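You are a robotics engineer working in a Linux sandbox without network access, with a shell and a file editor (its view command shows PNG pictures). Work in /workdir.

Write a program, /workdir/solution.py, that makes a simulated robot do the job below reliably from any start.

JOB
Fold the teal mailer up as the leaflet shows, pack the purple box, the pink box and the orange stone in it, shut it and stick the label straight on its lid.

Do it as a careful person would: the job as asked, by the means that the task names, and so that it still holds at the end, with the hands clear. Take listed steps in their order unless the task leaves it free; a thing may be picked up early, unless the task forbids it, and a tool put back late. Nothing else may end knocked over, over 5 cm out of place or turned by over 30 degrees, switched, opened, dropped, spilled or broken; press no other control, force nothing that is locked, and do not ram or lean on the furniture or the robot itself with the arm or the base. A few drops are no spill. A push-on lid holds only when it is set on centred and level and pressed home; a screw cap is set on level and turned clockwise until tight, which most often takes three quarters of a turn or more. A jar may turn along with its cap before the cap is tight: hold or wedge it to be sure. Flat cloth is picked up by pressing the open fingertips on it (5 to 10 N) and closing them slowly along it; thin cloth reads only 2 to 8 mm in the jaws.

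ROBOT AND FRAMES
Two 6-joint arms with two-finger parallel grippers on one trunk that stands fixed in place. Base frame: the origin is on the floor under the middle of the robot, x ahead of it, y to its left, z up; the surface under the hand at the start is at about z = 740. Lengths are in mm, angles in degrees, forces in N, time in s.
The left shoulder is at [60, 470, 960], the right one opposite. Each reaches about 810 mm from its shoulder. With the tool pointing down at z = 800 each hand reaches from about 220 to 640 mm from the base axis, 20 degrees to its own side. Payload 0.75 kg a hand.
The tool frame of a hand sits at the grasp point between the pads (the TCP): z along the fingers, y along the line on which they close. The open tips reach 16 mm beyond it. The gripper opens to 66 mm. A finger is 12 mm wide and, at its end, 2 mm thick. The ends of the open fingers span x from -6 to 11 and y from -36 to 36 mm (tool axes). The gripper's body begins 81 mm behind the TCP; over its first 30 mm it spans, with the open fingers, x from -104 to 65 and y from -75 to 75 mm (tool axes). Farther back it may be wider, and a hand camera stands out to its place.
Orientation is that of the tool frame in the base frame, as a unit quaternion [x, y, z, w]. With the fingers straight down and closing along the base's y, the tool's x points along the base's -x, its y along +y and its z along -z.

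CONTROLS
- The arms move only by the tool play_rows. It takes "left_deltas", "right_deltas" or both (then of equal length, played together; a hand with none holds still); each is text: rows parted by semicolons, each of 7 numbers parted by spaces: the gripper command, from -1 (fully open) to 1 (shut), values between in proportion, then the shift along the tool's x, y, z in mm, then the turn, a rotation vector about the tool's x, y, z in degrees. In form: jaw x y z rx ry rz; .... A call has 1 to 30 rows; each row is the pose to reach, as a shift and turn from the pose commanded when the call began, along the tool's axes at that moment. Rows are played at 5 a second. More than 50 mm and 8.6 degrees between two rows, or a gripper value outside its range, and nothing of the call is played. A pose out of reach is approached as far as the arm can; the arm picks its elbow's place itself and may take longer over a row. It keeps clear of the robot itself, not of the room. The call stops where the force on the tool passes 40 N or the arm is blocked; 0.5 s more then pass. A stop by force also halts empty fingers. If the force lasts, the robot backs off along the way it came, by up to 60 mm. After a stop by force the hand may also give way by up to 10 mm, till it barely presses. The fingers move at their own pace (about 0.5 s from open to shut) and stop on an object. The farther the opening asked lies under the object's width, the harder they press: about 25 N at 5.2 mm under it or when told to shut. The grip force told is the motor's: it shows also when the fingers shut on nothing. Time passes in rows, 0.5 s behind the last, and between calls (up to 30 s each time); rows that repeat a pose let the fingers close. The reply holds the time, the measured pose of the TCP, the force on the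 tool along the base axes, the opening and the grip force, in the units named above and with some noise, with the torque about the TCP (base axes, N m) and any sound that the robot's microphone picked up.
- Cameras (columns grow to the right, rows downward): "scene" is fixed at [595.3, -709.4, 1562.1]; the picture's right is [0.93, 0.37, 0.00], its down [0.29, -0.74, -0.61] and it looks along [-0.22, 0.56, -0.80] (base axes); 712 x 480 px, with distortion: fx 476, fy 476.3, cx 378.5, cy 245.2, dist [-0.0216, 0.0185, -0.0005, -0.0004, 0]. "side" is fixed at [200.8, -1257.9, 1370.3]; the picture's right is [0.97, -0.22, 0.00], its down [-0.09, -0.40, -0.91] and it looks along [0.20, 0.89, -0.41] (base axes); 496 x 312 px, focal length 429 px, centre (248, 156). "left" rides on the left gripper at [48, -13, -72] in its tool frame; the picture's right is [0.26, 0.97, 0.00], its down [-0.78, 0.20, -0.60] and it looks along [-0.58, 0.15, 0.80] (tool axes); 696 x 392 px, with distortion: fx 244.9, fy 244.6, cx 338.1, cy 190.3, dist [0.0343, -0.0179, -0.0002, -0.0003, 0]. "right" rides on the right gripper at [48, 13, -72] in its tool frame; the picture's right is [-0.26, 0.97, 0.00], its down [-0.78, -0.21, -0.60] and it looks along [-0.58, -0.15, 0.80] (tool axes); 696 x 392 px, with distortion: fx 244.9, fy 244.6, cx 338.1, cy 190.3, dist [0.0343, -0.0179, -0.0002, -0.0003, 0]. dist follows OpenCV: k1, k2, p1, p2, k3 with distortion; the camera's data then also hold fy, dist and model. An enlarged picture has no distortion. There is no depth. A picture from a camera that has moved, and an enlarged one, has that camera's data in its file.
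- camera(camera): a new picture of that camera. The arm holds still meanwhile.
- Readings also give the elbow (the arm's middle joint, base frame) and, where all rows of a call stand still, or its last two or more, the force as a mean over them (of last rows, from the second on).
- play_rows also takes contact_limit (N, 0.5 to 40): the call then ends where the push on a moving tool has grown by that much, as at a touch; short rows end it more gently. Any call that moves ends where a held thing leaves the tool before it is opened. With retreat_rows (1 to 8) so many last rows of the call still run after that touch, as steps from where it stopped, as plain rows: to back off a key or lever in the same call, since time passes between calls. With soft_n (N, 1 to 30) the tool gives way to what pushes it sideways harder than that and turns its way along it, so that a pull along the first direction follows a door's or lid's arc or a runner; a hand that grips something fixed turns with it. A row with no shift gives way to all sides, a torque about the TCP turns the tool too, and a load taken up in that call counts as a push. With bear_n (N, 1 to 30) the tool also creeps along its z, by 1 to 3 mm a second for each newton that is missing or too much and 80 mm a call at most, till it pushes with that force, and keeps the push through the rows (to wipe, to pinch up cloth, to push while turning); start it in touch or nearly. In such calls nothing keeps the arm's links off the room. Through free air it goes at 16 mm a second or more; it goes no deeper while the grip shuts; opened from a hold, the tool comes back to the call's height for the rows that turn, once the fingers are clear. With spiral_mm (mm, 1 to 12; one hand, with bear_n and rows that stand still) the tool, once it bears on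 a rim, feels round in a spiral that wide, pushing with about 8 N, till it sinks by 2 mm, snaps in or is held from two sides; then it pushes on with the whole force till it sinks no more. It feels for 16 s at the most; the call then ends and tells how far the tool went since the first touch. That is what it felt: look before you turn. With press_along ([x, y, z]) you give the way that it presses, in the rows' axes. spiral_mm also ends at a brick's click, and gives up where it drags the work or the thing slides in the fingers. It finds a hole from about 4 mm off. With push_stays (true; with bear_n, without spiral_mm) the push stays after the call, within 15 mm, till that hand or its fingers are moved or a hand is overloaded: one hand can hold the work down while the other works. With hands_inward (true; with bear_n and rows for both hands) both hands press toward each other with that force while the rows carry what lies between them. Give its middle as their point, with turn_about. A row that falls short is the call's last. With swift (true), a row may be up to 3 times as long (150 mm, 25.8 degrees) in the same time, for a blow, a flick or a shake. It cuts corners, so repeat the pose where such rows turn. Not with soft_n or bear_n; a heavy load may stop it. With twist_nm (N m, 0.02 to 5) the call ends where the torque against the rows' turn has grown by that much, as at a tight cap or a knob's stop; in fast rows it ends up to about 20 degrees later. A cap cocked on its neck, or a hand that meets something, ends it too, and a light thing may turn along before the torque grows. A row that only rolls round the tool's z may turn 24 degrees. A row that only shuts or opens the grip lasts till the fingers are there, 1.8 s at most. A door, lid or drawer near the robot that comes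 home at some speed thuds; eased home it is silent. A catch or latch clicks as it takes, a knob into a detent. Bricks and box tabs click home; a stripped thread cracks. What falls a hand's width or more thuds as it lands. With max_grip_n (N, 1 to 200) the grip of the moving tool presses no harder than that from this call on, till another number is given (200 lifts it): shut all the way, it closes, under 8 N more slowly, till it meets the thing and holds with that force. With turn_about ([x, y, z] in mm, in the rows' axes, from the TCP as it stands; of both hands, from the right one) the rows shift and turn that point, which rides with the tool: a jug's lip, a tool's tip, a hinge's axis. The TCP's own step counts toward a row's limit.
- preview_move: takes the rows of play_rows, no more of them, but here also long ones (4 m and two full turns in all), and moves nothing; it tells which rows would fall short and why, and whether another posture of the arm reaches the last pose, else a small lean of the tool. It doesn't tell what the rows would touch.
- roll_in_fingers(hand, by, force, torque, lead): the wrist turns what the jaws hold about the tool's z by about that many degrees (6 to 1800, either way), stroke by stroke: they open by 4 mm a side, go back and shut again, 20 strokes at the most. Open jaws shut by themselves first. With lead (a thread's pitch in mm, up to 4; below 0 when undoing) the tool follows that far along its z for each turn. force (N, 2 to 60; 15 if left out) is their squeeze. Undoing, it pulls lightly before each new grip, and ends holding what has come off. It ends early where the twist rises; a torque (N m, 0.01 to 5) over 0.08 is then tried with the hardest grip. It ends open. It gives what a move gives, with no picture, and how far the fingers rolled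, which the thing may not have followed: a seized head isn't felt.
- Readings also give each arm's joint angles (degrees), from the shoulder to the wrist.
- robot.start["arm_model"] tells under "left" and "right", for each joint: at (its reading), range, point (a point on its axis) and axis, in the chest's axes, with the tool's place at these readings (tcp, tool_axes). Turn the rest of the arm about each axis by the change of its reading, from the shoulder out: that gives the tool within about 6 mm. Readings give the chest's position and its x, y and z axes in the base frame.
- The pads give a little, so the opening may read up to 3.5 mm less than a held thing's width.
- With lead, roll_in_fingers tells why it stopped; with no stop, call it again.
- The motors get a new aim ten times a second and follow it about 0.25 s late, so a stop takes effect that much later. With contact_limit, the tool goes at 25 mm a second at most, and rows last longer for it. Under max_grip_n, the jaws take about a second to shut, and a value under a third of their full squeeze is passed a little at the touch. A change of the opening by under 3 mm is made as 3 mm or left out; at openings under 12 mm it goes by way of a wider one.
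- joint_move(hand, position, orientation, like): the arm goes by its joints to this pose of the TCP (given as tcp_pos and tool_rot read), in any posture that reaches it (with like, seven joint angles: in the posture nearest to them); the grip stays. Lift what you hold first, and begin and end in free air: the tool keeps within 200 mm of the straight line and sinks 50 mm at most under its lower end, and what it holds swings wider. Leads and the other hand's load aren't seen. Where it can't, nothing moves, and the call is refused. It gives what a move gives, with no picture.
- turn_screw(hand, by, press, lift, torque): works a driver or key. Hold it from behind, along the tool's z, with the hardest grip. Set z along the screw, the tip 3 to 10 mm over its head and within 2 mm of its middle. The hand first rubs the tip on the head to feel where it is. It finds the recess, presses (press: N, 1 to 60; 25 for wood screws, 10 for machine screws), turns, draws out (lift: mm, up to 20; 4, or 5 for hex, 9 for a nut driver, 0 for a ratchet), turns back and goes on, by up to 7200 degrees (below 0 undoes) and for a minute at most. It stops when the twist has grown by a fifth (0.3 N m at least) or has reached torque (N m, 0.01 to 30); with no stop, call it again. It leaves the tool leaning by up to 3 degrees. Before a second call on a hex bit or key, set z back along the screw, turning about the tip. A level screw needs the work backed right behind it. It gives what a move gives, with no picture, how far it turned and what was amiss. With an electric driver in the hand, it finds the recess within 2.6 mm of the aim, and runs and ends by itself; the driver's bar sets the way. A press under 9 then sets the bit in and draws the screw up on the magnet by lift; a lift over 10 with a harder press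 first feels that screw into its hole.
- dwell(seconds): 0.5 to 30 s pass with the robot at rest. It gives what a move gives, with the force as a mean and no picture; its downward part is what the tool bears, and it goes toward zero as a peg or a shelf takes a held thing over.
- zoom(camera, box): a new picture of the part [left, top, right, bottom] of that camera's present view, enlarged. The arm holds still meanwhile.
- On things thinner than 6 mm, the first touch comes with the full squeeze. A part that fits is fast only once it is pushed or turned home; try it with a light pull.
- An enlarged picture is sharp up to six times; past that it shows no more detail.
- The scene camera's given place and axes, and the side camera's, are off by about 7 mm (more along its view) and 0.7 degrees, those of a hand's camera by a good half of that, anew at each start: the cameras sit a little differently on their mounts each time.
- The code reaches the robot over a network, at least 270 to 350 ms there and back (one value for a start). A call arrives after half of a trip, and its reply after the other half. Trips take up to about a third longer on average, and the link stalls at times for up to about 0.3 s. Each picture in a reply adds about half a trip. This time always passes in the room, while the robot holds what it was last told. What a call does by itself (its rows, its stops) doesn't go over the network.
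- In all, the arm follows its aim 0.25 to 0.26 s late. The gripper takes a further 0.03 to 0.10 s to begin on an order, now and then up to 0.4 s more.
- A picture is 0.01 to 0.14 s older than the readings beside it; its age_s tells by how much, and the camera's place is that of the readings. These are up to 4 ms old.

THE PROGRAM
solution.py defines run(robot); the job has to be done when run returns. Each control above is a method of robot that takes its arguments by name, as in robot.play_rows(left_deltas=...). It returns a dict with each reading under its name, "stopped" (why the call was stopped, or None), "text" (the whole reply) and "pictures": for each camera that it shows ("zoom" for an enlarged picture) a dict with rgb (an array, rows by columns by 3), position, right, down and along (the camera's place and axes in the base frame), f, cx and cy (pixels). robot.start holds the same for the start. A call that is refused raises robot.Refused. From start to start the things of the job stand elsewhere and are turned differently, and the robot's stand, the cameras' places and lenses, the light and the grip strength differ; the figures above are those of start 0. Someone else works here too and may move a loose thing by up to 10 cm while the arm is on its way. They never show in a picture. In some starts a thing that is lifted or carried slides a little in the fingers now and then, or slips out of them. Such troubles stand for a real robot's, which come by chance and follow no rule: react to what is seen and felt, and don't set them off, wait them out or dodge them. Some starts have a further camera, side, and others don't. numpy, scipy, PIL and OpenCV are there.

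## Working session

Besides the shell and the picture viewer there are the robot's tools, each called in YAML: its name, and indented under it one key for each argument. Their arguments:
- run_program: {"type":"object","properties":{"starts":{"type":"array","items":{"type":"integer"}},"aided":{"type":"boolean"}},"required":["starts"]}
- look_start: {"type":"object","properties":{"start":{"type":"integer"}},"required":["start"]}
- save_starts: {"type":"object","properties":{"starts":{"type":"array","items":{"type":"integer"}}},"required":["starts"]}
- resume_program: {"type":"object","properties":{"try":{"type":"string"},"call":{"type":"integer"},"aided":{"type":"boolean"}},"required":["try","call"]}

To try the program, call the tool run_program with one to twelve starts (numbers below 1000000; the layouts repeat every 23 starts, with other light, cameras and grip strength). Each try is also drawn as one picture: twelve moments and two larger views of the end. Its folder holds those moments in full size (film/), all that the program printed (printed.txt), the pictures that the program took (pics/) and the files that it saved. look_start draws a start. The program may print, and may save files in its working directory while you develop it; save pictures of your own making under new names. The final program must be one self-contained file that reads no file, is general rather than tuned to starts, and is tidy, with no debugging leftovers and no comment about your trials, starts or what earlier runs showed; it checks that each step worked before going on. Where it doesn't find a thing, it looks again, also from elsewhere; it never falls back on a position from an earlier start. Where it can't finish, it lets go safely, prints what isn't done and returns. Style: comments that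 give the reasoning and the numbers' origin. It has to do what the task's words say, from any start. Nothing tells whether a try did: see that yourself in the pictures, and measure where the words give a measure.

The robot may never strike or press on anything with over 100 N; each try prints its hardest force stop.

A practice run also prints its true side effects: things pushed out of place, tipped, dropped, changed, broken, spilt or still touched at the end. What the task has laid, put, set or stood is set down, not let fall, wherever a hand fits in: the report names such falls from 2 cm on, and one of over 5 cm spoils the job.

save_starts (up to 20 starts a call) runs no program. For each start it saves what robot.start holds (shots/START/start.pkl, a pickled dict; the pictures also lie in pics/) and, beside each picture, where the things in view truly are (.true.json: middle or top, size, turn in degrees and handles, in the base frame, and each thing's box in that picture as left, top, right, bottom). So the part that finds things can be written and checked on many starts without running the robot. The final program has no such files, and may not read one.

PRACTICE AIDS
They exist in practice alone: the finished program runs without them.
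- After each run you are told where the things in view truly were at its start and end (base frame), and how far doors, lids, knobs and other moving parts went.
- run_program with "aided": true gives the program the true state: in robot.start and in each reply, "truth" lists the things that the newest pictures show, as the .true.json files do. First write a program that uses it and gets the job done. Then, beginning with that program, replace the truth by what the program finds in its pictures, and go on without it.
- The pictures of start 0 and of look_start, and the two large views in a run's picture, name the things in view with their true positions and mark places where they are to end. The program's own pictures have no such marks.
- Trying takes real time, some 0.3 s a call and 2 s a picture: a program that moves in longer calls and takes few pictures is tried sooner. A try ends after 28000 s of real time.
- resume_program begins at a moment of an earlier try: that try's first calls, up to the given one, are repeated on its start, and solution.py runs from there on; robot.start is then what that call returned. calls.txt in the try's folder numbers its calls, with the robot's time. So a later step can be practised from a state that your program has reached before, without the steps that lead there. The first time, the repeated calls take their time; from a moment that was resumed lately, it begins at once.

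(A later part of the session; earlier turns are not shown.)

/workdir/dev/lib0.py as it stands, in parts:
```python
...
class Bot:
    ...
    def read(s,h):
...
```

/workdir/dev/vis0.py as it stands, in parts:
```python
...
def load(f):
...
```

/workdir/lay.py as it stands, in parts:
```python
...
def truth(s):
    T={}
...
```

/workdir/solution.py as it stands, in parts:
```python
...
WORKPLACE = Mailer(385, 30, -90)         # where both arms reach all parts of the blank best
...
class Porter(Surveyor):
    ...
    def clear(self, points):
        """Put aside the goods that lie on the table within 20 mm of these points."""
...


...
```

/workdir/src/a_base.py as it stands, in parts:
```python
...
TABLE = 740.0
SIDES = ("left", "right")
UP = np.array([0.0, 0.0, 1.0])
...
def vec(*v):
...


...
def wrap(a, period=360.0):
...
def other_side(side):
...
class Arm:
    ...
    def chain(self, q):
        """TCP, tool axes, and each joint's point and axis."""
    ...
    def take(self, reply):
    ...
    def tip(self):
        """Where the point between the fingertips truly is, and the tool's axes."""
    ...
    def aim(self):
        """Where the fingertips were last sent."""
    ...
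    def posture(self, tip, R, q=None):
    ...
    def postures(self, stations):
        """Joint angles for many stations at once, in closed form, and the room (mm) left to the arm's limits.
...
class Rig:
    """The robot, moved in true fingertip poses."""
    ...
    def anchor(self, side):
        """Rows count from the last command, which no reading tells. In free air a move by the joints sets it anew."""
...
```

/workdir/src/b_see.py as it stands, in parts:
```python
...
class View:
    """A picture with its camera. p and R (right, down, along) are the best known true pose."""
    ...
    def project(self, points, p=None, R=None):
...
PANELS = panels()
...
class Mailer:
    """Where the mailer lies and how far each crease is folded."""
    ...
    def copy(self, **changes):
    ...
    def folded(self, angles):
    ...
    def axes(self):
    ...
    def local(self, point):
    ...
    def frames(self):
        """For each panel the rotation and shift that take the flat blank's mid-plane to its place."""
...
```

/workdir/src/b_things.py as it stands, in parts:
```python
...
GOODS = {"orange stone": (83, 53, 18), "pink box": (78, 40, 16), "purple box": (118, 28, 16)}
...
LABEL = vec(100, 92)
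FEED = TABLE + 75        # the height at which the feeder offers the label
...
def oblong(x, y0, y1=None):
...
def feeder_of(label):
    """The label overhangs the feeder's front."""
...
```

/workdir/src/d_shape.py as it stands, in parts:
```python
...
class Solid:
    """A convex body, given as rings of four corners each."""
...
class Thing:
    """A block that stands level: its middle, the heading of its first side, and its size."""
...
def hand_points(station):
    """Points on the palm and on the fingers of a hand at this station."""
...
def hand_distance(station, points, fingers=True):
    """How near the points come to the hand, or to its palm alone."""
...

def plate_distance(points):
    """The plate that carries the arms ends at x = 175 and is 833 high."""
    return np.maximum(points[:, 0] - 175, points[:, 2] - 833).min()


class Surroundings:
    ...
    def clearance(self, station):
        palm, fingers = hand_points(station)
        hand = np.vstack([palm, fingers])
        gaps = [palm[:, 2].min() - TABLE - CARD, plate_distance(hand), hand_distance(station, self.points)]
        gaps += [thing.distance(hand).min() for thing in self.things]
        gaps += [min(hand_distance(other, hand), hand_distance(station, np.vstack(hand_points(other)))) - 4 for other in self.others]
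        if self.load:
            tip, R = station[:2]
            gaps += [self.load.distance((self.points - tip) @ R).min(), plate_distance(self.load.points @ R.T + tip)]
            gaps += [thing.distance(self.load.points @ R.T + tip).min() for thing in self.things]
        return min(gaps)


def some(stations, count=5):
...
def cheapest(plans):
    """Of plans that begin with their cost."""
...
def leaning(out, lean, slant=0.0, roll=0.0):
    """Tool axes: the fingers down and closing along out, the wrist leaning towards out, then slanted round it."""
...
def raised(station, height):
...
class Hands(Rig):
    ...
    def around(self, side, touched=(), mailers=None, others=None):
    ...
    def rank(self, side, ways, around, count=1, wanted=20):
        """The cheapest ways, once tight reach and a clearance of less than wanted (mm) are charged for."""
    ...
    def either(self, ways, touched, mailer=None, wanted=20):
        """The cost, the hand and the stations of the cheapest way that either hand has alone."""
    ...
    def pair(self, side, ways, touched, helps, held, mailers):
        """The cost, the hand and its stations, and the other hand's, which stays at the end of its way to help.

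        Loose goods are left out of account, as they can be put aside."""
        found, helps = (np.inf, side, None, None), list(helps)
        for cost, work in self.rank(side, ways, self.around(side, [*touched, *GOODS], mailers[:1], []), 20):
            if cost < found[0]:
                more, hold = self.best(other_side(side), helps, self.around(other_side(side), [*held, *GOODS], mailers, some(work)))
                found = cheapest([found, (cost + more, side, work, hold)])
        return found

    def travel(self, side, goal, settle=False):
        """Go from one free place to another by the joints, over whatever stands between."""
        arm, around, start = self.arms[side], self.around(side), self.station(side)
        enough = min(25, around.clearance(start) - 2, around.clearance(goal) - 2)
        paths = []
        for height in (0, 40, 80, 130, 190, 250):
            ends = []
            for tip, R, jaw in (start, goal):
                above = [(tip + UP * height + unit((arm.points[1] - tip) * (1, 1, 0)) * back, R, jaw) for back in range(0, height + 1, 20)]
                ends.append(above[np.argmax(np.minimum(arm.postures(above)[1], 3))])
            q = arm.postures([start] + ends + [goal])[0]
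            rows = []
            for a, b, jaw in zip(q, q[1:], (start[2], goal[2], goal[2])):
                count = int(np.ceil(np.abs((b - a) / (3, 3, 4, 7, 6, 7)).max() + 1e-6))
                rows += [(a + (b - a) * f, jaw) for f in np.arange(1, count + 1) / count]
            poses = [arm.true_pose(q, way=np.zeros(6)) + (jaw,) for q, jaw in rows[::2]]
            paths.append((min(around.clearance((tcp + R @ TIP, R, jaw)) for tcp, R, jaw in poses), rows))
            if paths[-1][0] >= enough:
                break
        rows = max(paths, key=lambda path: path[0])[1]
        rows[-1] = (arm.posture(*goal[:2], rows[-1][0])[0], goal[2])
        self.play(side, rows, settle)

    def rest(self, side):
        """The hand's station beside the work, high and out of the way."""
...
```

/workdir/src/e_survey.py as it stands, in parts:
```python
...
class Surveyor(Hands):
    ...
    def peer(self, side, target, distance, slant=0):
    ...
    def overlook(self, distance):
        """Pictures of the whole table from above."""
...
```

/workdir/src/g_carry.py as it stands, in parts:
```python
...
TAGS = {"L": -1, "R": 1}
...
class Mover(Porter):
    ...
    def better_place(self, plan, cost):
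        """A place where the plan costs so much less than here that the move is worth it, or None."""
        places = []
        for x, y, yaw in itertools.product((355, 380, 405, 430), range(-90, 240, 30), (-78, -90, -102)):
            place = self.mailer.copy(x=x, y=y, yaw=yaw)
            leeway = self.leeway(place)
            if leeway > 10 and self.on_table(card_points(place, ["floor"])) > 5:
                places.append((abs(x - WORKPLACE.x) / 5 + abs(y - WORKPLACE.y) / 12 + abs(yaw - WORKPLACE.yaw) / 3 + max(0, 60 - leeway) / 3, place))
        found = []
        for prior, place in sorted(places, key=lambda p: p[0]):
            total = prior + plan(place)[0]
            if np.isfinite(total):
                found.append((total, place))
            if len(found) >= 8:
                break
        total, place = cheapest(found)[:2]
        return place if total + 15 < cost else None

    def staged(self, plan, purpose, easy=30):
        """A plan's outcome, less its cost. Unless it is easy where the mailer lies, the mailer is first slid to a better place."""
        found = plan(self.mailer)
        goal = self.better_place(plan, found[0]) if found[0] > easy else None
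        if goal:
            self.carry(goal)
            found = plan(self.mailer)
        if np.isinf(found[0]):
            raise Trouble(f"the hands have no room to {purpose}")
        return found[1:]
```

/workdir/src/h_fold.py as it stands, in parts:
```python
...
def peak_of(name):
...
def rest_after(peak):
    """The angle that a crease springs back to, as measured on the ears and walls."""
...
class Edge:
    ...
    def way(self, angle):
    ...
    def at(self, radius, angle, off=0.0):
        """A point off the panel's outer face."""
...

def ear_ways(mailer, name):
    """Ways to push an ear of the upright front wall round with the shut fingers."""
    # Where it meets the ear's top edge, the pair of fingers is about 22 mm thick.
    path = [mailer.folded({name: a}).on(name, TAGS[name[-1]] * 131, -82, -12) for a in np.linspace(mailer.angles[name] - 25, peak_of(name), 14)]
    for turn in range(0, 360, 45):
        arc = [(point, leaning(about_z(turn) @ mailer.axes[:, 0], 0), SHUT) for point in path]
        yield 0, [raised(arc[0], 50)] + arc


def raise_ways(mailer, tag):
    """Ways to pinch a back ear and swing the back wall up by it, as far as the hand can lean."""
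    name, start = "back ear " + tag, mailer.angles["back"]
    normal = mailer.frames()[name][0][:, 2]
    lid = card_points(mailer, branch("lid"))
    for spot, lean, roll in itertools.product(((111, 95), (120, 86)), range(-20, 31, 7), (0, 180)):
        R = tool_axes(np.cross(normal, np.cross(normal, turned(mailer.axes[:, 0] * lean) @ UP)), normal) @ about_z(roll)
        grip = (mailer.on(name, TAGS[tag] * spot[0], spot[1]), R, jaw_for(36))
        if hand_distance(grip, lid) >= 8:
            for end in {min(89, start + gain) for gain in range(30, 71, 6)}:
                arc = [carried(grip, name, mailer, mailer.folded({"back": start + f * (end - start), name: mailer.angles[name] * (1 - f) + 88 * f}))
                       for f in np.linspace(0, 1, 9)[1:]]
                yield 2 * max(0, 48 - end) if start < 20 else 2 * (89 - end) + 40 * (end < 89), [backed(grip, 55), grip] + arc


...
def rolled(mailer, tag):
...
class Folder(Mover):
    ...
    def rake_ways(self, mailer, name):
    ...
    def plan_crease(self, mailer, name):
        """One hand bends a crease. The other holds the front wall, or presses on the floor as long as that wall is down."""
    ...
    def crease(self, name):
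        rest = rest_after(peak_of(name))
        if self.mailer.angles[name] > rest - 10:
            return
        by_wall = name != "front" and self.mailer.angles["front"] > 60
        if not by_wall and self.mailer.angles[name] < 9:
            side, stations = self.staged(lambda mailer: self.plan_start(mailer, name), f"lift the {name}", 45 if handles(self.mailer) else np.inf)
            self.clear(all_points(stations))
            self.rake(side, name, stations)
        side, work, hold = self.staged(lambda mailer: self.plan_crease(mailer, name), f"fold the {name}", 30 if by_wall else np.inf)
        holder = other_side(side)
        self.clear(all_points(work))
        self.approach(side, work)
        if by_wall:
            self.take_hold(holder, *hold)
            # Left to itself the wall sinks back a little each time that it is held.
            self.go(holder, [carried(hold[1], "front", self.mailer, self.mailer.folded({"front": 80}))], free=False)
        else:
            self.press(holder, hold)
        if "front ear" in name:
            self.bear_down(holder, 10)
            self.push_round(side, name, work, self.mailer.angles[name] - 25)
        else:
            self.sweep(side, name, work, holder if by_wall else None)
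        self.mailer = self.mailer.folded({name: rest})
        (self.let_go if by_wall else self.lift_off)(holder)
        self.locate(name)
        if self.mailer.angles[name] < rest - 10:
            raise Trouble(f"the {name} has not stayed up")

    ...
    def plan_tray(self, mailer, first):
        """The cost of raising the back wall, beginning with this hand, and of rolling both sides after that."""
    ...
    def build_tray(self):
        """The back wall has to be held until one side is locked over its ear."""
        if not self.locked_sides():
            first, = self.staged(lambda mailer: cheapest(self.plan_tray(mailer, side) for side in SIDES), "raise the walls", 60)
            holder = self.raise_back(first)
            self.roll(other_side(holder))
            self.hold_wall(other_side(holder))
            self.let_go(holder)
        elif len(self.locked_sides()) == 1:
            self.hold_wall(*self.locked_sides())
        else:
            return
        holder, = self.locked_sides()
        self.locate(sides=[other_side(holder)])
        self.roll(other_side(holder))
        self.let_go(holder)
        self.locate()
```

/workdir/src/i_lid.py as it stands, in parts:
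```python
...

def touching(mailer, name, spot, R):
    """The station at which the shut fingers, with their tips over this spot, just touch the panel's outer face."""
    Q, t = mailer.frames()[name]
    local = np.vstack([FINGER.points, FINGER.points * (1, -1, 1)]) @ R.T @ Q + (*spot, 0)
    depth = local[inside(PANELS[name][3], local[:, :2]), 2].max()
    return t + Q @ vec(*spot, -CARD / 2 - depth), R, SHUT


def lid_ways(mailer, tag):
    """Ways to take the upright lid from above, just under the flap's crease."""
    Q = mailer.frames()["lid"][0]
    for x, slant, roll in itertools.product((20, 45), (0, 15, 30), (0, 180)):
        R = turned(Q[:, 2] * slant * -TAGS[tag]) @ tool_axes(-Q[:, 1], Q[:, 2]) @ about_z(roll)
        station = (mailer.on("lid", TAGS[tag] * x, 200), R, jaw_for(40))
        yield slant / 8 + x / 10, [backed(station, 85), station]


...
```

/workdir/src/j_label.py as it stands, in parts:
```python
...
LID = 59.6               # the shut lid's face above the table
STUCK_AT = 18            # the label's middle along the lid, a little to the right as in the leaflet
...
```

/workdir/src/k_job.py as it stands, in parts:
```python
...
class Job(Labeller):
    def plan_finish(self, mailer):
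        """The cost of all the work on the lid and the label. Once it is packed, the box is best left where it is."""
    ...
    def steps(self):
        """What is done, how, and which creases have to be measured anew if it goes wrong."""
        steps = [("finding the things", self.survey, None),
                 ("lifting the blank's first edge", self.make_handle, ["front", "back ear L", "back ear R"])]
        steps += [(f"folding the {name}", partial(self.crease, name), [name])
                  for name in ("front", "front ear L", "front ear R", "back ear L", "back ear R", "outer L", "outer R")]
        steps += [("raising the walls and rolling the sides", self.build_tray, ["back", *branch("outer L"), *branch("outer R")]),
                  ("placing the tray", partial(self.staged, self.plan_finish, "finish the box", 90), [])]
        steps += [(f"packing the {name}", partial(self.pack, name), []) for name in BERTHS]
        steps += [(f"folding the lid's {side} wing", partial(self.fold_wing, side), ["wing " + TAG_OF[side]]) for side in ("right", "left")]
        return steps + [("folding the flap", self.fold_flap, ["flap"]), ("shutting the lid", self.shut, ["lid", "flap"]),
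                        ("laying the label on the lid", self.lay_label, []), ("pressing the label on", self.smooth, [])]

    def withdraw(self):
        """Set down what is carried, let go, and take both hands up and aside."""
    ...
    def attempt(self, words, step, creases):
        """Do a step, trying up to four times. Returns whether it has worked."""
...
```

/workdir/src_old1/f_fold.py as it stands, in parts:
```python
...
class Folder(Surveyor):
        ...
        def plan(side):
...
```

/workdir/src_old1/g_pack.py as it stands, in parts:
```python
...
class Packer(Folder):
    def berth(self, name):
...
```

```bash
cd /workdir; ls runs/081_start23 runs/081_start23/pics | head -20; df -h /workdir | tail -1; du -sh runs
cat > src/z_dev.py <<'E'


# ---------------------------------------------------------------- development only
import pickle, os, sys, time, traceback
np.set_printoptions(precision=1, suppress=True, linewidth=220)
LOG = open('log.txt', 'a', buffering=1)
def log(*a): print(*a, file=LOG)
TN={'front':'front wall','back':'back wall','lid':'lid','flap':'tuck flap'}
for t,w in (('L','left'),('R','right')):
    TN.update({f'front ear {t}':f'{w} front ear',f'back ear {t}':f'{w} back ear',f'outer {t}':f'{w} outer wall',f'top {t}':f'{w} wall top',f'inner {t}':f'{w} inner wall',f'wing {t}':f'{w} lid wing'})
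SHORT={k:''.join(w[0] for w in k.split()) if ' ' in k else k[:2] for k in TN}
WATCH=set(); TRACE=set()
def hook(cls,name):
    def deco(f):
        old=getattr(cls,name) if isinstance(cls,type) else globals()[name]
        new=lambda *a,**k: f(old,*a,**k)
        if isinstance(cls,type): setattr(cls,name,new)
        else: globals()[name]=new
    return deco
@hook(Rig,'call')
def _(old,J,name,**k):
    r=old(J,name,**k); J.n=getattr(J,'n',0)+1
    if r.get('stopped') or r.get('heard') or 'out of reach' in r['text']: log('  !',J.n,r.get('stopped'),r.get('heard'),'reach'*('out of reach' in r['text']))
    if 'truth' in r:
        J.truth=getattr(J,'truth',{})
        for t in r['truth']: J.truth[t['name'].replace('teal mailer ','')]=dict(t,n=J.n)
    return r
def keep(v): return dict({k:getattr(v,k) for k in ('p','R','f','centre','dist','readings')},png=cv2.imencode('.png',v.rgb)[1],white=getattr(v,'white',1.0))
@hook(View,'balance')
def _(old,v,w): v.white=w; old(v,w)
def dump(J,tag,**k):
    if 'DRY' in globals(): return
    os.makedirs('v',exist_ok=True); pickle.dump(dict(_pack(k),truth=getattr(J,'truth',None),n=J.n),open(f'v/{J.n:04d}_{tag}.pkl','wb'))
def _pack(v):
    if isinstance(v,View): return keep(v)
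    if type(v).__name__ in globals() and isinstance(globals()[type(v).__name__],type) and type(v).__module__==_pack.__module__: return ('__obj',type(v).__name__,_pack(v.__dict__))
    if isinstance(v,dict): return {k:_pack(x) for k,x in v.items()}
    if type(v) in (list,tuple): return type(v)(_pack(x) for x in v)
    return v
def _unpack(v):
    if type(v) is tuple and len(v)==3 and isinstance(v[0],str) and v[0]=='__obj':
        o=globals()[v[1]].__new__(globals()[v[1]]); o.__dict__.update(_unpack(v[2])); return o
    if isinstance(v,dict) and 'png' in v:
        w=View(dict(rgb=cv2.imdecode(v['png'],1),position=v['p'],right=v['R'][:,0],down=v['R'][:,1],along=v['R'][:,2],f=v['f'][0],fy=v['f'][1],cx=v['centre'][0]+.5,cy=v['centre'][1]+.5,dist=v['dist']),v['white']); w.readings=v['readings']; return w
    if isinstance(v,dict): return {k:_unpack(x) for k,x in v.items()}
    if type(v) in (list,tuple): return type(v)(_unpack(x) for x in v)
    return v
def save(J,name):
    pickle.dump(_pack({k:v for k,v in J.__dict__.items() if k not in ('robot','reply')}),open(f'ck_{name}.pkl','wb'))
def restore(robot,path):
    J=Job(robot); J.__dict__.update(_unpack(pickle.load(open('/workdir/runs/'+path,'rb')))); return J
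def pose(m): return f'({m.x:.0f},{m.y:.0f},{m.yaw:.0f})'
def shape(J):
    T=getattr(J,'truth',{}); out=[]
    for k,a in J.mailer.angles.items():
        t=T.get(TN[k]); t=t['now'] if t and 'now' in t and t['n']>=J.n-6 else None
        if abs(a-J.__dict__.setdefault('told',{}).get(k,0))>3 or (t is not None and abs(t-a)>4): out.append(f"{SHORT[k]}{a:.0f}"+(f"/{t:.0f}" if t is not None else '')); J.told[k]=a
    return ' '.join(out)
def off(J):
    t=getattr(J,'truth',{}).get('teal mailer')
    return f"e({J.mailer.x-t['centre'][0]:.1f},{J.mailer.y-t['centre'][1]:.1f},{wrap(J.mailer.yaw-t['yaw']):.1f})" if t else ''
def snap(J,tag='',centre=None,size=200):
    if 'DRY' in globals(): return
    if not hasattr(J,'scene0'): w=View(J.call('camera',camera='scene')['pictures']['scene']); J.scene0=(w.p,w.R,w.f,w.centre)
    p,R,f,c=J.scene0; q=((J.mailer.at(0,20,50) if centre is None else centre)-p)@R; u=q[:2]/q[2]*f+c; h=size*f[0]/q[2]
    reply=J.reply; r=J.call('zoom',camera='scene',box=[int(v) for v in (max(0,u[0]-h),max(0,u[1]-h*.7),min(712,u[0]+h),min(480,u[1]+h*.7))]); J.reply=reply
    os.makedirs('s',exist_ok=True); cv2.imwrite(f's/{J.n:04d}_{tag}.png',np.asarray(r['pictures']['zoom']['rgb'])[...,::-1])
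def note(J,side,tag):
    a=J.arms[side]; t,R=a.tip(); m=J.mailer
    A,B=sorted((m.local(t+s*R[:,1]*a.opening/2) for s in (1,-1)),key=lambda p:-np.hypot(*p[:2]))
    log('   ',J.n,tag,side[0],'A',A,'B',B,'lag',m.axes.T@(t-a.aim()[0]),'F',(m.axes.T@a.force).round(),'o',a.opening)
@hook(Rig,'go')
def _(old,J,side,*a,**k):
    fr=sys._getframe(2); name=fr.f_code.co_name
    try: old(J,side,*a,**k)
    finally:
        if name in WATCH or name in TRACE: note(J,side,f'{name}{fr.f_lineno-fr.f_code.co_firstlineno}')
    if name in WATCH: snap(J,f'{name}{fr.f_lineno-fr.f_code.co_firstlineno}'); T=getattr(J,'truth',{}); log('        ',{SHORT[k]:round(T[v]['now']) for k,v in TN.items() if v in T and T[v]['n']==J.n and abs(T[v].get('now',0))>3})
FITS=[]
@hook(None,'fit_mailer')
def _(old,m,views,loose,*a):
    r=old(m,views,loose,*a)
    if loose: FITS.append((m,views,r[2]['good'],r[2]['share']))
    return r
@hook(Surveyor,'locate')
def _(old,J,*creases,**k):
    FITS.clear(); before=J.mailer
    try: old(J,*creases,**k)
    finally:
        if FITS:
            log('   ',J.n,'loc',pose(J.mailer),f'd{np.hypot(before.x-J.mailer.x,before.y-J.mailer.y):.0f}',off(J),' '.join(f'{g}:{s:.2f}' for _,_,g,s in FITS),shape(J))
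            dump(J,'loc',before=before,after=J.mailer,views=FITS[0][1],creases=creases)
@hook(Surveyor,'take_stock')
def _(old,J,views):
    r=old(J,views); T=getattr(J,'truth',{}); dump(J,'stock',views=views,mailer=J.mailer)
    log('   ',J.n,'stock',pose(J.mailer),off(J),np.array(J.table).ravel().round(),r,*[f"{n[:4]}{(t.middle-T[n]['centre'])[:2].round()}" if n in T else f'{n[:4]}{t.middle[:2].round()}' for n,t in J.things.items() if n!='feeder']); return r
@hook(Porter,'recognise')
def _(old,J,view,name):
    before=J.things[name]; r=old(J,view,name); t=getattr(J,'truth',{}).get(name); th=J.things[name]; dump(J,'rec',view=view,name=name,before=before)
    if 'DRY' not in globals(): log('   ',J.n,'rec',name,r and round(r),t and ((th.middle-t['centre']).round(1),round(wrap(th.yaw-t['yaw']-90*('stone' in name),180),1)))
    return r
@hook(Porter,'shift')
def _(old,J,name,berth): log('   ',J.n,'shift',name,J.things[name].middle[:2].round(),'->',berth.middle[:2].round()); old(J,name,berth)
@hook(Porter,'shove')
def _(old,J,name): log('   ',J.n,'shove',name); old(J,name)
@hook(Mover,'carry')
def _(old,J,goal): log('   ',J.n,'carry',pose(J.mailer),'->',pose(goal)); old(J,goal)
@hook(Mover,'take_hold')
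def _(old,J,side,*a):
    try: old(J,side,*a)
    finally:
        if 'take_hold' in TRACE or sys._getframe(2).f_code.co_name=='carry': log('   ',J.n,'hold',side,J.mailer.local(J.arms[side].tip()[0]).round(),J.arms[side].opening)
@hook(Mover,'staged')
def _(old,J,plan,purpose,*a):
    costs=[]
    def p(m):
        r=plan(m)
        if m is J.mailer: costs.append(f'{r[0]:.0f}'+(r[1][0] if len(r)>1 and isinstance(r[1],str) else ''))
        return r
    try: return old(J,p,purpose,*a)
    finally: log('   ',J.n,'plan',purpose,*costs)
@hook(None,'find_stuck_label')
def _(old,views,m):
    th,sc=old(views,m); log('    stuck',m.local(th.middle),round(wrap(th.yaw-m.yaw),1),round(sc,2)); dump(JOB,'stuck',views=views,mailer=m); return th,sc
@hook(Labeller,'spot_label')
def _(old,J):
    before=J.things['label']; old(J); t=getattr(J,'truth',{}).get('label'); th=J.things['label']
    log('   ',J.n,'label',(th.middle-before.middle).round(),t and ((th.middle-t['centre']).round(1),round(wrap(th.yaw-t['yaw']),1)))
@hook(Job,'withdraw')
def _(old,J):
    e=sys.exc_info()[1]
    if e:
        log('  TROUBLE',J.n,e,[f.name for f in traceback.extract_tb(e.__traceback__) if f.name not in ('_','<lambda>','attempt')]); snap(J,'trouble'); J.troubles=getattr(J,'troubles',0)+1
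        if J.troubles>=MOST: raise Enough
    old(J)
class Enough(Exception): pass
MOST=99
def dev(robot,start=None,until=99,most=99,watch='',trace=''):
    """start: 'NNN_startN/K' resumes at step K"""
    global JOB,MOST; MOST=most; WATCH.update(watch.split()); TRACE.update(trace.split())
    first=int(start.split('/')[1]) if start else 0
    J=JOB=restore(robot,start.replace('/','/ck_')+'.pkl') if start else Job(robot); J.n=getattr(J,'n',0); J.troubles=0
    if start and 'DRY' not in globals():
        for s,a in J.arms.items(): a.take(robot.start); J.anchor(s)
    try:
        for k,step in list(enumerate(J.steps()))[first:until]:
            save(J,k); log(f'STEP {k} @{J.n} {step[0]} t={J.reply.get("t",0):.0f} cpu={time.process_time():.0f}')
            if not J.attempt(*step): log('GAVE UP'); return J
        save(J,k+1); log(f'END {k+1} @{J.n}'); J.withdraw()
    except Enough: pass
    except Exception: log(traceback.format_exc()); raise
    return J
E
cat > dry.py <<'E'
"""planning-only run of the whole job on an ideal robot: python3 dry.py layouts..."""
import runpy,pickle,sys,os,numpy as np,shutil,subprocess
D=f'/tmp/dry{os.getpid()}'; os.makedirs(D); os.chdir(D)
src=''.join(open(f).read() for f in sorted(__import__('glob').glob('/workdir/src/[a-z]_*.py')))
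DRY=True; exec(compile(src,'sol','exec'))
T=pickle.load(open('/workdir/truths.pkl','rb')); ROOMS=pickle.load(open('/workdir/rooms2.pkl','rb'))
LOG=sys.stdout
START=pickle.load(open('/workdir/shots/22/start.pkl','rb'))
class Fake: Refused=RuntimeError; start=START
def call(self,name,**k):
    self.n=getattr(self,'n',0)+1; self.clicks=2; self.reply=dict(START,stopped=None,text=''); return self.reply
Rig.call=call
_send=Rig.send
def send(self,a,rows,options):
    _send(self,a,rows,options); a.q=a.q_aim.copy(); a.way=np.zeros(6); a.tcp,a.tcp_axes=a.chain(a.q)[:2]
    names=[f.name for f in traceback.extract_stack()]
    a.opening=max(33*(1-a.jaw),20 if 'shift' in names else 9 if 'roll' in names else 2.4)
Rig.send=send
Surveyor.look=lambda self,c: None
Surveyor.locate=lambda self,*c,sides=SIDES: [self.peer(s,self.mailer.at(0,30,30),340,45) for s in sides]
Porter.recognise=lambda *a: 0
find_label=lambda *a: (JOB.things['label'],1)
find_stuck_label=lambda v,m: (Thing(m.at(STUCK_AT,0,LID+1),m.yaw,(100,92,1)),1)
def survey(J):
    t=T[L]; m=t['teal mailer']; J.mailer=Mailer(*m['centre'][:2],m['yaw']); mid,near,far=ROOMS[L]; J.table=(vec(*near),vec(800,far))
    J.things={n:Thing(t[n]['centre'],t[n]['yaw']+90*('stone' in n),s) for n,s in GOODS.items()}
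    l=J.things['label']=Thing((*t['label']['centre'][:2],FEED-3),t['label']['yaw'],(*LABEL,8)); J.things['feeder']=feeder_of(l)
    foot=vec(mid[0]-88,mid[1],TABLE); lf=Thing((*mid,872),-90,(426,200,265))
    lf.solid=Solid([[foot+lf.axes@vec(*c,z) for c in oblong(213,y,188)] for y,z in ((-12,0),(122,268))]); J.things['leaflet']=lf
    J.overlook(480)
Surveyor.survey=survey
for L in map(int,sys.argv[1:]):
    print('LAYOUT',L); dev(Fake(),most=1)
shutil.rmtree(D)
E
python3 - <<'E'
import pickle
T=pickle.load(open('truths.pkl','rb')); R=pickle.load(open('rooms.pkl','rb')); out={}
for k,(mid,yaw,a,b) in R.items(): out[k]=(tuple(mid[:2]),tuple(a),a[1]+943)
for k,(x,y,f,r) in {12:(692,-384,222,-590),13:(716,-278,226,-480),14:(616,-216,190,-445),15:(716,-261,234,-490),16:(764,-222,278,-450),17:(700,-168,225,-415),18:(696,-408,222,-627),19:(716,-216,238,-450),20:(704,-258,226,-476),21:(660,-396,190,-612),22:(660,-328,190,-602)}.items(): out[k]=((x,y),(f,r),r+943)
pickle.dump(out,open('rooms2.pkl','wb'))
E
time python3 dry.py 22 2>&1 | tail -70
```

```text
runs/081_start23:
calls.txt
ck_cal.pkl
film
film.png
log.txt
pics
printed.txt
solution.py
survey.pkl

runs/081_start23/pics:
000_left.json
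000_left.png
000_right.json
000_right.png
000_scene.json
000_scene.png
000_side.json
000_side.png
/dev/vda        252G  3.2G   78G   4% /
1.3G	runs
LAYOUT 22
STEP 0 @0 finding the things t=0 cpu=1
STEP 1 @12 lifting the blank's first edge t=0 cpu=1
    12 plan lift the back ear R 16r
    26 plan fold the back ear R 2r
STEP 2 @39 folding the front t=0 cpu=5
    39 carry (352,-22,-92) -> (405,60,-78)
    41 shift purple box [481. 242.] -> [600. 288.]
    56 hold right [91. 80. 33.] 2.4
    60 plan lift the front 133l 20l
    73 plan fold the front 18r
STEP 3 @85 folding the front ear L t=0 cpu=93
    85 plan fold the front ear L 8l
STEP 4 @98 folding the front ear R t=0 cpu=93
    98 carry (405,60,-78) -> (380,60,-90)
    103 hold left [-28. -62.  40.] 2.4
    107 plan fold the front ear R infl 36r
STEP 5 @120 folding the back ear L t=0 cpu=103
    120 plan fold the back ear L 0l
STEP 6 @136 folding the back ear R t=0 cpu=104
STEP 7 @136 folding the outer L t=0 cpu=104
    136 plan fold the outer L 1l
STEP 8 @152 folding the outer R t=0 cpu=104
    152 plan fold the outer R 1r
STEP 9 @168 raising the walls and rolling the sides t=0 cpu=105
    168 plan raise the walls 55l
STEP 10 @219 placing the tray t=0 cpu=109
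    219 plan finish the box 131
STEP 11 @219 packing the orange stone t=0 cpu=128
    221 shift orange stone [ 404. -512.] -> [384.  88.]
STEP 12 @237 packing the pink box t=0 cpu=129
    239 shift pink box [ 259. -388.] -> [384.  23.]
    239 shove pink box
STEP 13 @256 packing the purple box t=0 cpu=132
    257 shift purple box [600. 288.] -> [384.  57.]
STEP 14 @271 folding the lid's right wing t=0 cpu=134
    271 plan fold the wing R 35r
STEP 15 @284 folding the lid's left wing t=0 cpu=134
    284 plan fold the wing L 28l
STEP 16 @297 folding the flap t=0 cpu=135
    297 plan fold the flap 13l
STEP 17 @311 shutting the lid t=0 cpu=136
    311 plan shut the lid 28l
STEP 18 @328 laying the label on the lid t=0 cpu=136
    331 label [0. 0. 0.] None
    331 plan bring the label 22r
STEP 19 @348 pressing the label on t=0 cpu=137
END 20 @386
real	2m18.042s
user	2m17.762s
sys	0m0.093s
```

```bash
cd /workdir; cat > common.py <<'E'
import pickle,sys,glob,os,subprocess,time
_cwd=os.getcwd(); os.chdir('/tmp')
exec(compile(''.join(open(f).read() for f in sorted(glob.glob('/workdir/src/[a-z]_*.py'))),'sol','exec')); os.chdir(_cwd); LOG=sys.stdout; DRY=True
T=pickle.load(open('/workdir/truths.pkl','rb'))
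def load(f): return _unpack(pickle.load(open(f,'rb')))
def sheet(ims,cols,w=None):
    ims=[np.nan_to_num(i).clip(0,255).astype(np.uint8) for i in ims]; ims=[np.dstack([i]*3) if i.ndim==2 else i for i in ims]
    h0,w0=ims[0].shape[:2]; w=w or w0; h=h0*w//w0
    ims=[cv2.resize(i,(w,h),interpolation=cv2.INTER_AREA) for i in ims]; ims+=[ims[0]*0]*(-len(ims)%cols)
    cv2.imwrite('/workdir/m.png',np.vstack([np.hstack(ims[k:k+cols]) for k in range(0,len(ims),cols)])[...,::-1])
def drawn(v,m):
    im=v.rgb.copy()
    for n,(R,t) in m.frames().items(): cv2.polylines(im,[np.round(np.clip(v.project(np.c_[PANELS[n][3],np.zeros(len(PANELS[n][3]))]@R.T+t),-2000,2000)*8).astype(np.int32)],True,(255,0,0),1,cv2.LINE_AA,3)
    return im
class Still:
    Refused=RuntimeError; start=pickle.load(open('/workdir/shots/22/start.pkl','rb'))
def ideal():
    J=Job(Still()); J.table=(vec(190,-600),vec(800,500))
    for s,a in J.arms.items():
        a.q=a.q_aim=a.posture(*J.rest(s)[:2],a.postures([J.rest(s)])[0][0])[0]
    return J
def fmt(v): return f"{'--' if np.isinf(v) else int(v):>4}"
E
cat > t52.py <<'E'
exec(open('common.py').read())
J=ideal(); J.things['label']=Thing((450,-330,812),-90,(100,92,8)); J.things['feeder']=feeder_of(J.things['label'])
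print('            rake  fr  feL  feR  beL  beR  oL  oR tray fin')
for x in map(int,sys.argv[1:]):
  for y,yaw in ((0,-90),(30,-90),(60,-90),(30,-96),(60,-96),(60,-102),(100,-102),(30,-84)):
    m=J.mailer=Mailer(x,y,yaw); o=[J.either(J.rake_ways(m,'front'),GOODS)[0],J.plan_crease(m.folded({'front':15}),'front')[0]]; m=m.folded({'front':76})
    for n in ("front ear L", "front ear R", "back ear L", "back ear R", "outer L", "outer R"): o.append(J.plan_crease(m,n)[0]); m=m.folded({n:rest_after(peak_of(n))})
    o.append(min(J.plan_tray(m,s)[0] for s in SIDES)); m=rolled(rolled(m.folded({'back':89}),'L'),'R'); o.append(J.plan_finish(m)[0])
    print(x,f'{y:3d} {yaw:4d}',*map(fmt,o),flush=True)
E
(python3 t52.py 360 405 > a.txt & python3 t52.py 380 425 > b.txt; wait; cat a.txt b.txt | sort -s -k1,1n)
```

```text
            rake  fr  feL  feR  beL  beR  oL  oR tray fin
            rake  fr  feL  feR  beL  beR  oL  oR tray fin
360   0  -90    7   52   35   35    0    0    0    1   49  133
360  30  -90    6   53   35   35    0    0    0    1   43  132
360  60  -90    6   52   35   36    0    0    0    0   47  131
360  30  -96    3   45   79   35    0    0    0    1   53  129
360  60  -96    3   61   38   37    0    0    0    0   50  129
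360  60 -102    2   50   55   47    1    1    1    1   58  127
360 100 -102    2   36   53   57    5    1    5    2   75  123
360  30  -84    7   30   30   64    0    0    0    1   48  132
380   0  -90    2   29   35   35    0    0    0    2   48  132
380  30  -90    2   28   35   35    0    0    0    1   52  131
380  60  -90    2   29   28   35    0    0    0    0   55  131
380  30  -96    2   36   50   35    0    0    0    1   55  131
380  60  -96    2   39   30   35    0    0    0    0   58  130
380  60 -102    2   33   19   39    0    1    0    1   56  126
380 100 -102    2   33    8   47    1    1    1    1   71  122
380  30  -84    2   27   21   42    0    0    0    2   54  131
405   0  -90    6   19   33   35    0    0    0    8   67  144
405  30  -90    3   20   27   35    0    0    0    1   66  130
405  60  -90    2   19   18   35    0    5    0    0   79  130
405  30  -96    3   19   36   34    0    0    0    1   71  132
405  60  -96    2   19   22   34    0    1    0    1   74  129
405  60 -102    2   19   17   35    0    1    0    1   74  125
405 100 -102    2   19    7   --    2    4    2    1  106  136
405  30  -84    2   17   12   35    0    3    0    5   70  130
425   0  -90   10   20   23   34    0    0    0    8  152  147
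425  30  -90    4   20   18   34    0    2    0    5   92  141
425  60  -90    2   19   12   35    0    6    0    0   94  133
425  30  -96    7   19   29   34    0    0    0    1  127  132
425  60  -96    3   19   16   35    0    4    0    1   95  138
425  60 -102    3   19   14   35    0    1    0    1  137  125
425 100 -102    2   19    7   --    2    8    2    1  189  139
425  30  -84    2   18    8   35    0    6    0    5   86  134
```

```bash
cd /workdir; cat > t53.py <<'E'
exec(open('common.py').read())
J=ideal()
def brief(side,st,m):
    R=m.axes.T@st[1][1]; return f"{side[0]} at {m.local(st[1][0]).round()} z {R[:,2].round(2).tolist()} x {R[:,0].round(1).tolist()}"
for x in map(int,sys.argv[1:]):
  for y,yaw in ((0,-90),(30,-90),(60,-90),(30,-80)):
    for ear in (None,'L','R'):
        m=J.mailer=Mailer(x,y,yaw).folded({'back ear '+ear:88} if ear else {}); t0=time.time()
        c,side,w,h=J.plan_crease(m.folded({'front':15}),'front')
        print(x,y,yaw,ear,fmt(J.either(J.rake_ways(m,'front'),GOODS)[0]),fmt(c),f'{time.time()-t0:.0f}s',*([brief(side,w,m),'|',brief(other_side(side),h,m)] if w else []),flush=True)
E
(python3 t53.py 385 > a.txt & python3 t53.py 405 > b.txt; wait; cat a.txt b.txt)
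```

```text
385 0 -90 None    3   28 7s r at [ 65. -84.  16.] z [-0.24, 0.34, -0.91] x [1.0, -0.0, -0.3] | l at [-65.  31.   4.] z [0.42, -0.0, -0.91] x [-0.0, -1.0, 0.0]
385 0 -90 L    3   29 9s l at [-65. -84.  16.] z [0.24, 0.34, -0.91] x [-1.0, -0.0, -0.3] | r at [65. 31.  4.] z [-0.42, -0.0, -0.91] x [-0.9, -0.0, 0.4]
385 0 -90 R    3   29 9s r at [ 65. -84.  16.] z [-0.24, 0.34, -0.91] x [1.0, -0.0, -0.3] | l at [-65.  31.   4.] z [0.42, -0.0, -0.91] x [-0.0, -1.0, 0.0]
385 30 -90 None    2   28 6s r at [ 65. -84.  16.] z [-0.24, 0.34, -0.91] x [1.0, -0.0, -0.3] | l at [-65.  31.   4.] z [0.42, 0.01, -0.91] x [0.0, -1.0, 0.0]
385 30 -90 L    2   31 10s l at [-65. -84.  16.] z [0.24, 0.34, -0.91] x [-1.0, -0.0, -0.3] | r at [65. 31.  4.] z [-0.42, -0.01, -0.91] x [-0.9, -0.0, 0.4]
385 30 -90 R    2   28 8s r at [ 65. -84.  16.] z [-0.24, 0.34, -0.91] x [1.0, -0.0, -0.3] | l at [-65.  31.   4.] z [0.42, 0.01, -0.91] x [0.0, -1.0, 0.0]
385 60 -90 None    2   29 7s r at [ 65. -84.  16.] z [-0.24, 0.34, -0.91] x [1.0, -0.0, -0.3] | l at [-65.  31.   4.] z [0.42, 0.03, -0.91] x [0.1, -1.0, -0.0]
385 60 -90 L    2   41 10s l at [-65. -84.  16.] z [0.24, 0.34, -0.91] x [-1.0, -0.0, -0.3] | r at [65. 31.  4.] z [-0.42, -0.03, -0.91] x [-0.9, -0.1, 0.4]
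385 60 -90 R    2   30 8s r at [ 65. -84.  16.] z [-0.24, 0.34, -0.91] x [1.0, -0.0, -0.3] | l at [-65.  31.   4.] z [0.42, 0.03, -0.91] x [0.1, -1.0, -0.0]
385 30 -80 None    1   23 11s r at [ 66. -91.  18.] z [-0.22, 0.5, -0.84] x [1.0, -0.0, -0.3] | l at [-35.  31.   4.] z [0.42, -0.06, -0.91] x [-0.1, -1.0, 0.0]
385 30 -80 L    1   34 12s r at [ 66. -91.  18.] z [-0.22, 0.5, -0.84] x [1.0, -0.0, -0.3] | l at [-35.  31.   4.] z [0.42, -0.06, -0.91] x [-0.1, -1.0, 0.0]
385 30 -80 R    1   23 11s r at [ 66. -91.  18.] z [-0.22, 0.5, -0.84] x [1.0, -0.0, -0.3] | l at [-35.  31.   4.] z [0.42, -0.06, -0.91] x [-0.1, -1.0, 0.0]
405 0 -90 None    6   19 10s r at [ 65. -91.  18.] z [0.0, 0.5, -0.87] x [1.0, 0.0, 0.0] | l at [-65.  31.   4.] z [0.42, 0.01, -0.91] x [0.0, -1.0, 0.0]
405 0 -90 L    6   21 10s l at [-39. -91.  18.] z [0.22, 0.5, -0.84] x [-1.0, -0.0, -0.3] | r at [65. 31.  4.] z [-0.42, 0.01, -0.91] x [-0.9, 0.0, 0.4]
405 0 -90 R    6   19 10s r at [ 65. -91.  18.] z [0.0, 0.5, -0.87] x [1.0, 0.0, 0.0] | l at [-65.  31.   4.] z [0.42, 0.01, -0.91] x [0.0, -1.0, 0.0]
405 30 -90 None    3   20 10s l at [-39. -91.  18.] z [0.22, 0.5, -0.84] x [-1.0, -0.0, -0.3] | r at [65. 31.  4.] z [-0.42, -0.0, -0.91] x [0.9, 0.0, -0.4]
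405 30 -90 L    3   20 10s l at [-39. -91.  18.] z [0.22, 0.5, -0.84] x [-1.0, -0.0, -0.3] | r at [65. 31.  4.] z [-0.42, -0.0, -0.91] x [0.9, 0.0, -0.4]
405 30 -90 R    3   22 10s r at [ 65. -91.  18.] z [0.0, 0.5, -0.87] x [1.0, 0.0, 0.0] | l at [-65.  31.   4.] z [0.42, 0.02, -0.91] x [0.1, -1.0, 0.0]
405 60 -90 None    2   19 8s l at [-65. -91.  18.] z [0.0, 0.5, -0.87] x [-1.0, -0.0, -0.0] | r at [65. 31.  4.] z [-0.42, -0.01, -0.91] x [-0.9, -0.0, 0.4]
405 60 -90 L    2   19 10s l at [-65. -91.  18.] z [0.0, 0.5, -0.87] x [-1.0, -0.0, -0.0] | r at [65. 31.  4.] z [-0.42, -0.01, -0.91] x [-0.9, -0.0, 0.4]
405 60 -90 R    2   24 10s r at [ 39. -91.  18.] z [-0.22, 0.5, -0.84] x [1.0, 0.0, -0.3] | l at [-65.  31.   4.] z [0.42, 0.04, -0.91] x [0.1, -1.0, -0.0]
405 30 -80 None    2   17 12s r at [ 39. -91.  18.] z [-0.22, 0.5, -0.84] x [1.0, -0.0, -0.3] | l at [-65.  31.   4.] z [0.42, -0.05, -0.91] x [-0.1, -1.0, 0.0]
405 30 -80 L    2   35 12s r at [ 66. -91.  18.] z [-0.22, 0.5, -0.84] x [1.0, -0.0, -0.3] | l at [-35.  31.   4.] z [0.42, -0.05, -0.91] x [-0.1, -1.0, 0.0]
405 30 -80 R    2   17 11s r at [ 39. -91.  18.] z [-0.22, 0.5, -0.84] x [1.0, -0.0, -0.3] | l at [-65.  31.   4.] z [0.42, -0.05, -0.91] x [-0.1, -1.0, 0.0]
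```

```bash
cd /workdir; cat > ed.py <<'E'
def sub(f,a,b,n=1):
    import glob; f,=glob.glob(f'/workdir/src/{f}*.py'); s=open(f).read(); assert a in s,(f,a); open(f,'w').write(s.replace(a,b) if n==0 else s.replace(a,b,n))
def between(f,a,b,new):
    """replace from the start of a up to the start of b"""
    import glob; f,=glob.glob(f'/workdir/src/{f}*.py'); s=open(f).read(); i=s.index(a); j=s.index(b,i+1) if b else len(s); open(f,'w').write(s[:i]+new+s[j:])
E
python3 - <<'E'
from ed import *
between('d_','        found, helps = (np.inf, side','    def travel','''        works = self.rank(side, ways, self.around(side, [*touched, *GOODS], mailers[:1], []), 20)
        holds = self.rank(other_side(side), helps, self.around(other_side(side), [*held, *GOODS], mailers, []), 300) if works else []
        found = (np.inf, side, None, None)
        for (cost, work), (more, hold) in itertools.product(works, holds):
            gap = 20
            for a, b in itertools.product(some(work)[::-1], hold[::-1]) if cost + more < found[0] else ():
                gap = min(gap, hands_apart(a, b))
                if gap <= 3:
                    break
            else:
                found = cheapest([found, (cost + more + (20 - gap) ** 2 / 6, side, work, hold)])
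        return found

''')
sub('d_','''def plate_distance''','''def hands_apart(a, b):
    """The gap between two hands at these stations, less 4 mm as their shapes are only sampled."""
    return min(hand_distance(a, np.vstack(hand_points(b))), hand_distance(b, np.vstack(hand_points(a)))) - 4


def plate_distance''')
sub('d_','''[min(hand_distance(other, hand), hand_distance(station, np.vstack(hand_points(other)))) - 4 for other in self.others]''','[hands_apart(station, other) for other in self.others]')
sub('g_','''                places.append((abs(x - WORKPLACE.x) / 5 + abs(y - WORKPLACE.y) / 12 + abs(yaw - WORKPLACE.yaw) / 3 + max(0, 60 - leeway) / 3, place))''',
'''                # Off the middle, the farther arm reaches best when the lid is turned a little its way.
                places.append((abs(x - WORKPLACE.x) / 5 + abs(y - WORKPLACE.y) / 12 + abs(yaw + 90 + y / 15) / 1.2 + max(0, 60 - leeway) / 3, place))''')
sub('g_','purpose, easy=30)','purpose, easy)')
sub('h_','30 if by_wall else np.inf','42 if by_wall else np.inf')
sub('h_','"raise the walls", 60','"raise the walls", 75')
sub('k_','"finish the box", 90','"finish the box", 150')
E
cat > dryall.sh <<'E'
#!/bin/bash
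mkdir -p /workdir/d; cd /workdir; printf '%s\n' "$@" | xargs -P2 -I{} sh -c 'OMP_NUM_THREADS=1 OPENBLAS_NUM_THREADS=1 python3 dry.py {} > d/{}.txt 2>&1'
E
cat > drysum.py <<'E'
import sys,re
for L in sys.argv[1:]:
    t=open(f'/workdir/d/{L}.txt').read().split('\n'); out=[]
    for l in t:
        w=l.split()
        if not w: continue
        if w[0]=='STEP': k=w[1]; cpu=w[-1]
        elif w[0]=='END': out.append('END '+cpu)
        elif len(w)>1 and w[1]=='carry': out.append(f'[{k}]'+w[4])
        elif len(w)>1 and w[1]=='hold': out.append(w[2][0].upper())
        elif len(w)>1 and w[1]=='shift' and int(k)<11: out.append(w[2]+'>'+l.split('->')[1].replace(' ','').replace('.',',',1).replace('.',''))
        elif len(w)>1 and w[1]=='shove': out.append('shove-'+w[2])
        elif len(w)>1 and w[1]=='plan':
            c=re.sub('[lr]$','',w[-1])
            if k=='1' and w[2]=='lift': out.append(''.join(x[0] for x in w[4:-1])+':'+c)
            elif c=='inf' or float(c)>{'9':80,'10':155}.get(k,45): out.append(f'!{k}:{c}')
        elif w[0]=='TROUBLE' or 'Error' in l: out.append(f'\n    [{k}] '+l.strip()[:200])
    print(L,' '.join(out))
E
chmod +x dryall.sh; time ./dryall.sh 22 11 17 14 9 20 8 19; python3 drysum.py 22 11 17 14 9 20 8 19
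```

```text
22 beR:16 [2](405,90,-90) purple>[600,288] R !4:62 [9](380,60,-90) L shove-pink END cpu=64
11 f:19 [3](380,120,-102) purple>[516,395] L [4](380,60,-90) L !4:48 pink>[336,-330] END cpu=31
17 f:25 !4:inf 
    [4] TROUBLE 50 the hands have no room to fold the front ear R ['crease', 'staged']
14 beR:5 orange>[390,-380] [2](380,180,-90) purple>[360,445] L !2:46 !4:inf 
    [4] TROUBLE 106 the hands have no room to fold the front ear R ['crease', 'staged']
9 beL:11 [2](380,150,-102) purple>[614,406] L [4](380,60,-90) orange>[284,-419] L !4:48 END cpu=36
20 f:24 pink>[486,-411] [3](380,180,-102) purple>[576,414] L [4](380,60,-90) L !4:48 END cpu=32
8 beL:6 [2](380,150,-102) L [4](380,90,-90) L !4:54 [8](380,180,-102) L [9](355,90,-90) L shove-orange shove-orange END cpu=91
19 beL:6 !2:71 !2:69 !4:55 [6](355,150,-102) purple>[348,440] L [9](355,90,-90) L shove-orange shove-orange shove-orange shove-orange shove-orange 
    [11] TROUBLE 232 the hands get no hold of the orange stone ['pack', 'shift']
real	3m25.339s
user	6m26.526s
sys	0m1.027s
```

```bash
cd /workdir; python3 - <<'E'
from ed import *
s=open('src/i_lid.py').read(); a=s.index('def touching'); b=s.index('def lid_ways'); t=s[a:b]; open('src/i_lid.py','w').write(s[:a]+s[b:])
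between('h_','def ear_ways','def raise_ways',t+'''def ear_ways(mailer, name):
    """Ways to push an ear of the upright front wall round with the shut fingers."""
    s = TAGS[name[-1]]
    shapes = [mailer.folded({name: a}) for a in np.linspace(mailer.angles[name] - 25, peak_of(name), 14)]
    for lean, slant, roll in itertools.product((0, 12, 24), (0, -10), range(0, 360, 45)):
        arc = [touching(shape, name, (s * 130, -80), leaning(s * mailer.axes[:, 0], lean, s * slant, roll)) for shape in shapes]
        yield lean / 3 + abs(slant) / 3, [raised(arc[0], 50)] + arc


''')
E
cat > t53.py <<'E'
exec(open('common.py').read())
J=ideal()
def brief(side,st,m):
    R=m.axes.T@st[-1][1]; return f"{side[0]} at {m.local(st[-1][0]).round()} z {R[:,2].round(2).tolist()} x {R[:,0].round(1).tolist()} room {J.arms[side].postures(st)[1].min():.0f}"
for x in map(int,sys.argv[1:]):
  for y,yaw in ((0,-90),(60,-90),(120,-90),(120,-102),(180,-90),(180,-102),(180,-114),(210,-102)):
        m=J.mailer=Mailer(x,y,yaw).folded({'front':76,'front ear L':86}); t0=time.time()
        c,side,w,h=J.plan_crease(m,'front ear R')
        print(x,y,yaw,fmt(c),f'{time.time()-t0:.0f}s',*([brief(side,w,m),'|',brief(other_side(side),h,m)] if w else []),flush=True)
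E
(python3 t53.py 355 > a.txt & python3 t53.py 385 > b.txt; wait; cat a.txt b.txt)
```

```text
355 0 -90   30 0s r at [ 54. -42.  32.] z [-0.21, -0.17, -0.96] x [-1.0, 0.0, 0.2] room 87 | l at [-60. -62.  40.] z [0.26, 0.23, -0.94] x [1.0, -0.1, 0.3] room 33
355 60 -90   32 0s r at [ 54. -42.  32.] z [-0.21, -0.17, -0.96] x [-1.0, 0.0, 0.2] room 64 | l at [-60. -62.  40.] z [0.26, 0.23, -0.94] x [1.0, -0.1, 0.3] room 23
355 120 -90   31 0s r at [ 55. -40.  33.] z [-0.41, -0.16, -0.9] x [-0.6, -0.6, 0.4] room 51 | l at [-60. -62.  40.] z [0.0, 0.24, -0.97] x [1.0, 0.0, 0.0] room 18
355 120 -102   18 0s r at [ 54. -42.  32.] z [-0.21, -0.17, -0.96] x [-1.0, 0.0, 0.2] room 37 | l at [-28. -62.  40.] z [0.5, 0.21, -0.84] x [0.9, -0.1, 0.5] room 29
355 180 -90   36 0s r at [ 55. -40.  33.] z [-0.41, -0.16, -0.9] x [-0.6, -0.6, 0.4] room 13 | l at [-60. -62.  40.] z [0.0, 0.24, -0.97] x [1.0, 0.0, 0.0] room 27
355 180 -102   26 0s r at [ 54. -40.  33.] z [-0.41, -0.16, -0.9] x [0.0, -1.0, 0.2] room 21 | l at [-28. -62.  40.] z [0.5, 0.21, -0.84] x [0.9, -0.1, 0.5] room 41
355 180 -114   41 0s r at [ 54. -42.  32.] z [-0.41, -0.16, -0.9] x [0.9, -0.1, -0.4] room 22 | l at [-28. -62.  40.] z [0.5, 0.21, -0.84] x [0.9, -0.1, 0.5] room 65
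355 210 -102   60 0s r at [ 55. -39.  33.] z [-0.41, 0.0, -0.91] x [-0.6, -0.7, 0.3] room 3 | l at [-60. -62.  40.] z [0.0, 0.24, -0.97] x [1.0, 0.0, 0.0] room 30
385 0 -90   30 0s r at [ 54. -42.  32.] z [-0.21, -0.17, -0.96] x [-1.0, 0.0, 0.2] room 79 | l at [-60. -62.  40.] z [0.26, 0.23, -0.94] x [1.0, -0.1, 0.3] room 46
385 60 -90   30 0s r at [ 54. -42.  32.] z [-0.21, -0.17, -0.96] x [-1.0, 0.0, 0.2] room 54 | l at [-60. -62.  40.] z [0.26, 0.23, -0.94] x [1.0, -0.1, 0.3] room 27
385 120 -90   26 0s r at [ 55. -40.  33.] z [-0.41, -0.16, -0.9] x [-0.6, -0.6, 0.4] room 41 | l at [-60. -62.  40.] z [0.0, 0.24, -0.97] x [1.0, 0.0, 0.0] room 35
385 120 -102   19 0s r at [ 54. -42.  32.] z [-0.21, -0.17, -0.96] x [-1.0, 0.0, 0.2] room 24 | l at [-28. -62.  40.] z [0.5, 0.21, -0.84] x [0.9, -0.1, 0.5] room 35
385 180 -90   43 0s r at [ 55. -39.  33.] z [-0.41, -0.0, -0.91] x [-0.6, -0.7, 0.3] room 16 | l at [-60. -62.  40.] z [0.0, 0.24, -0.97] x [1.0, 0.0, 0.0] room 47
385 180 -102   38 0s r at [ 55. -40.  33.] z [-0.41, 0.0, -0.91] x [0.0, -1.0, -0.0] room 18 | l at [-28. -62.  40.] z [0.5, 0.21, -0.84] x [0.9, -0.1, 0.5] room 46
385 180 -114   35 0s r at [ 54. -40.  33.] z [-0.41, -0.16, -0.9] x [0.0, -1.0, 0.2] room 12 | l at [-28. -62.  40.] z [0.5, 0.21, -0.84] x [0.9, -0.1, 0.5] room 72
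385 210 -102   -- 0s
```

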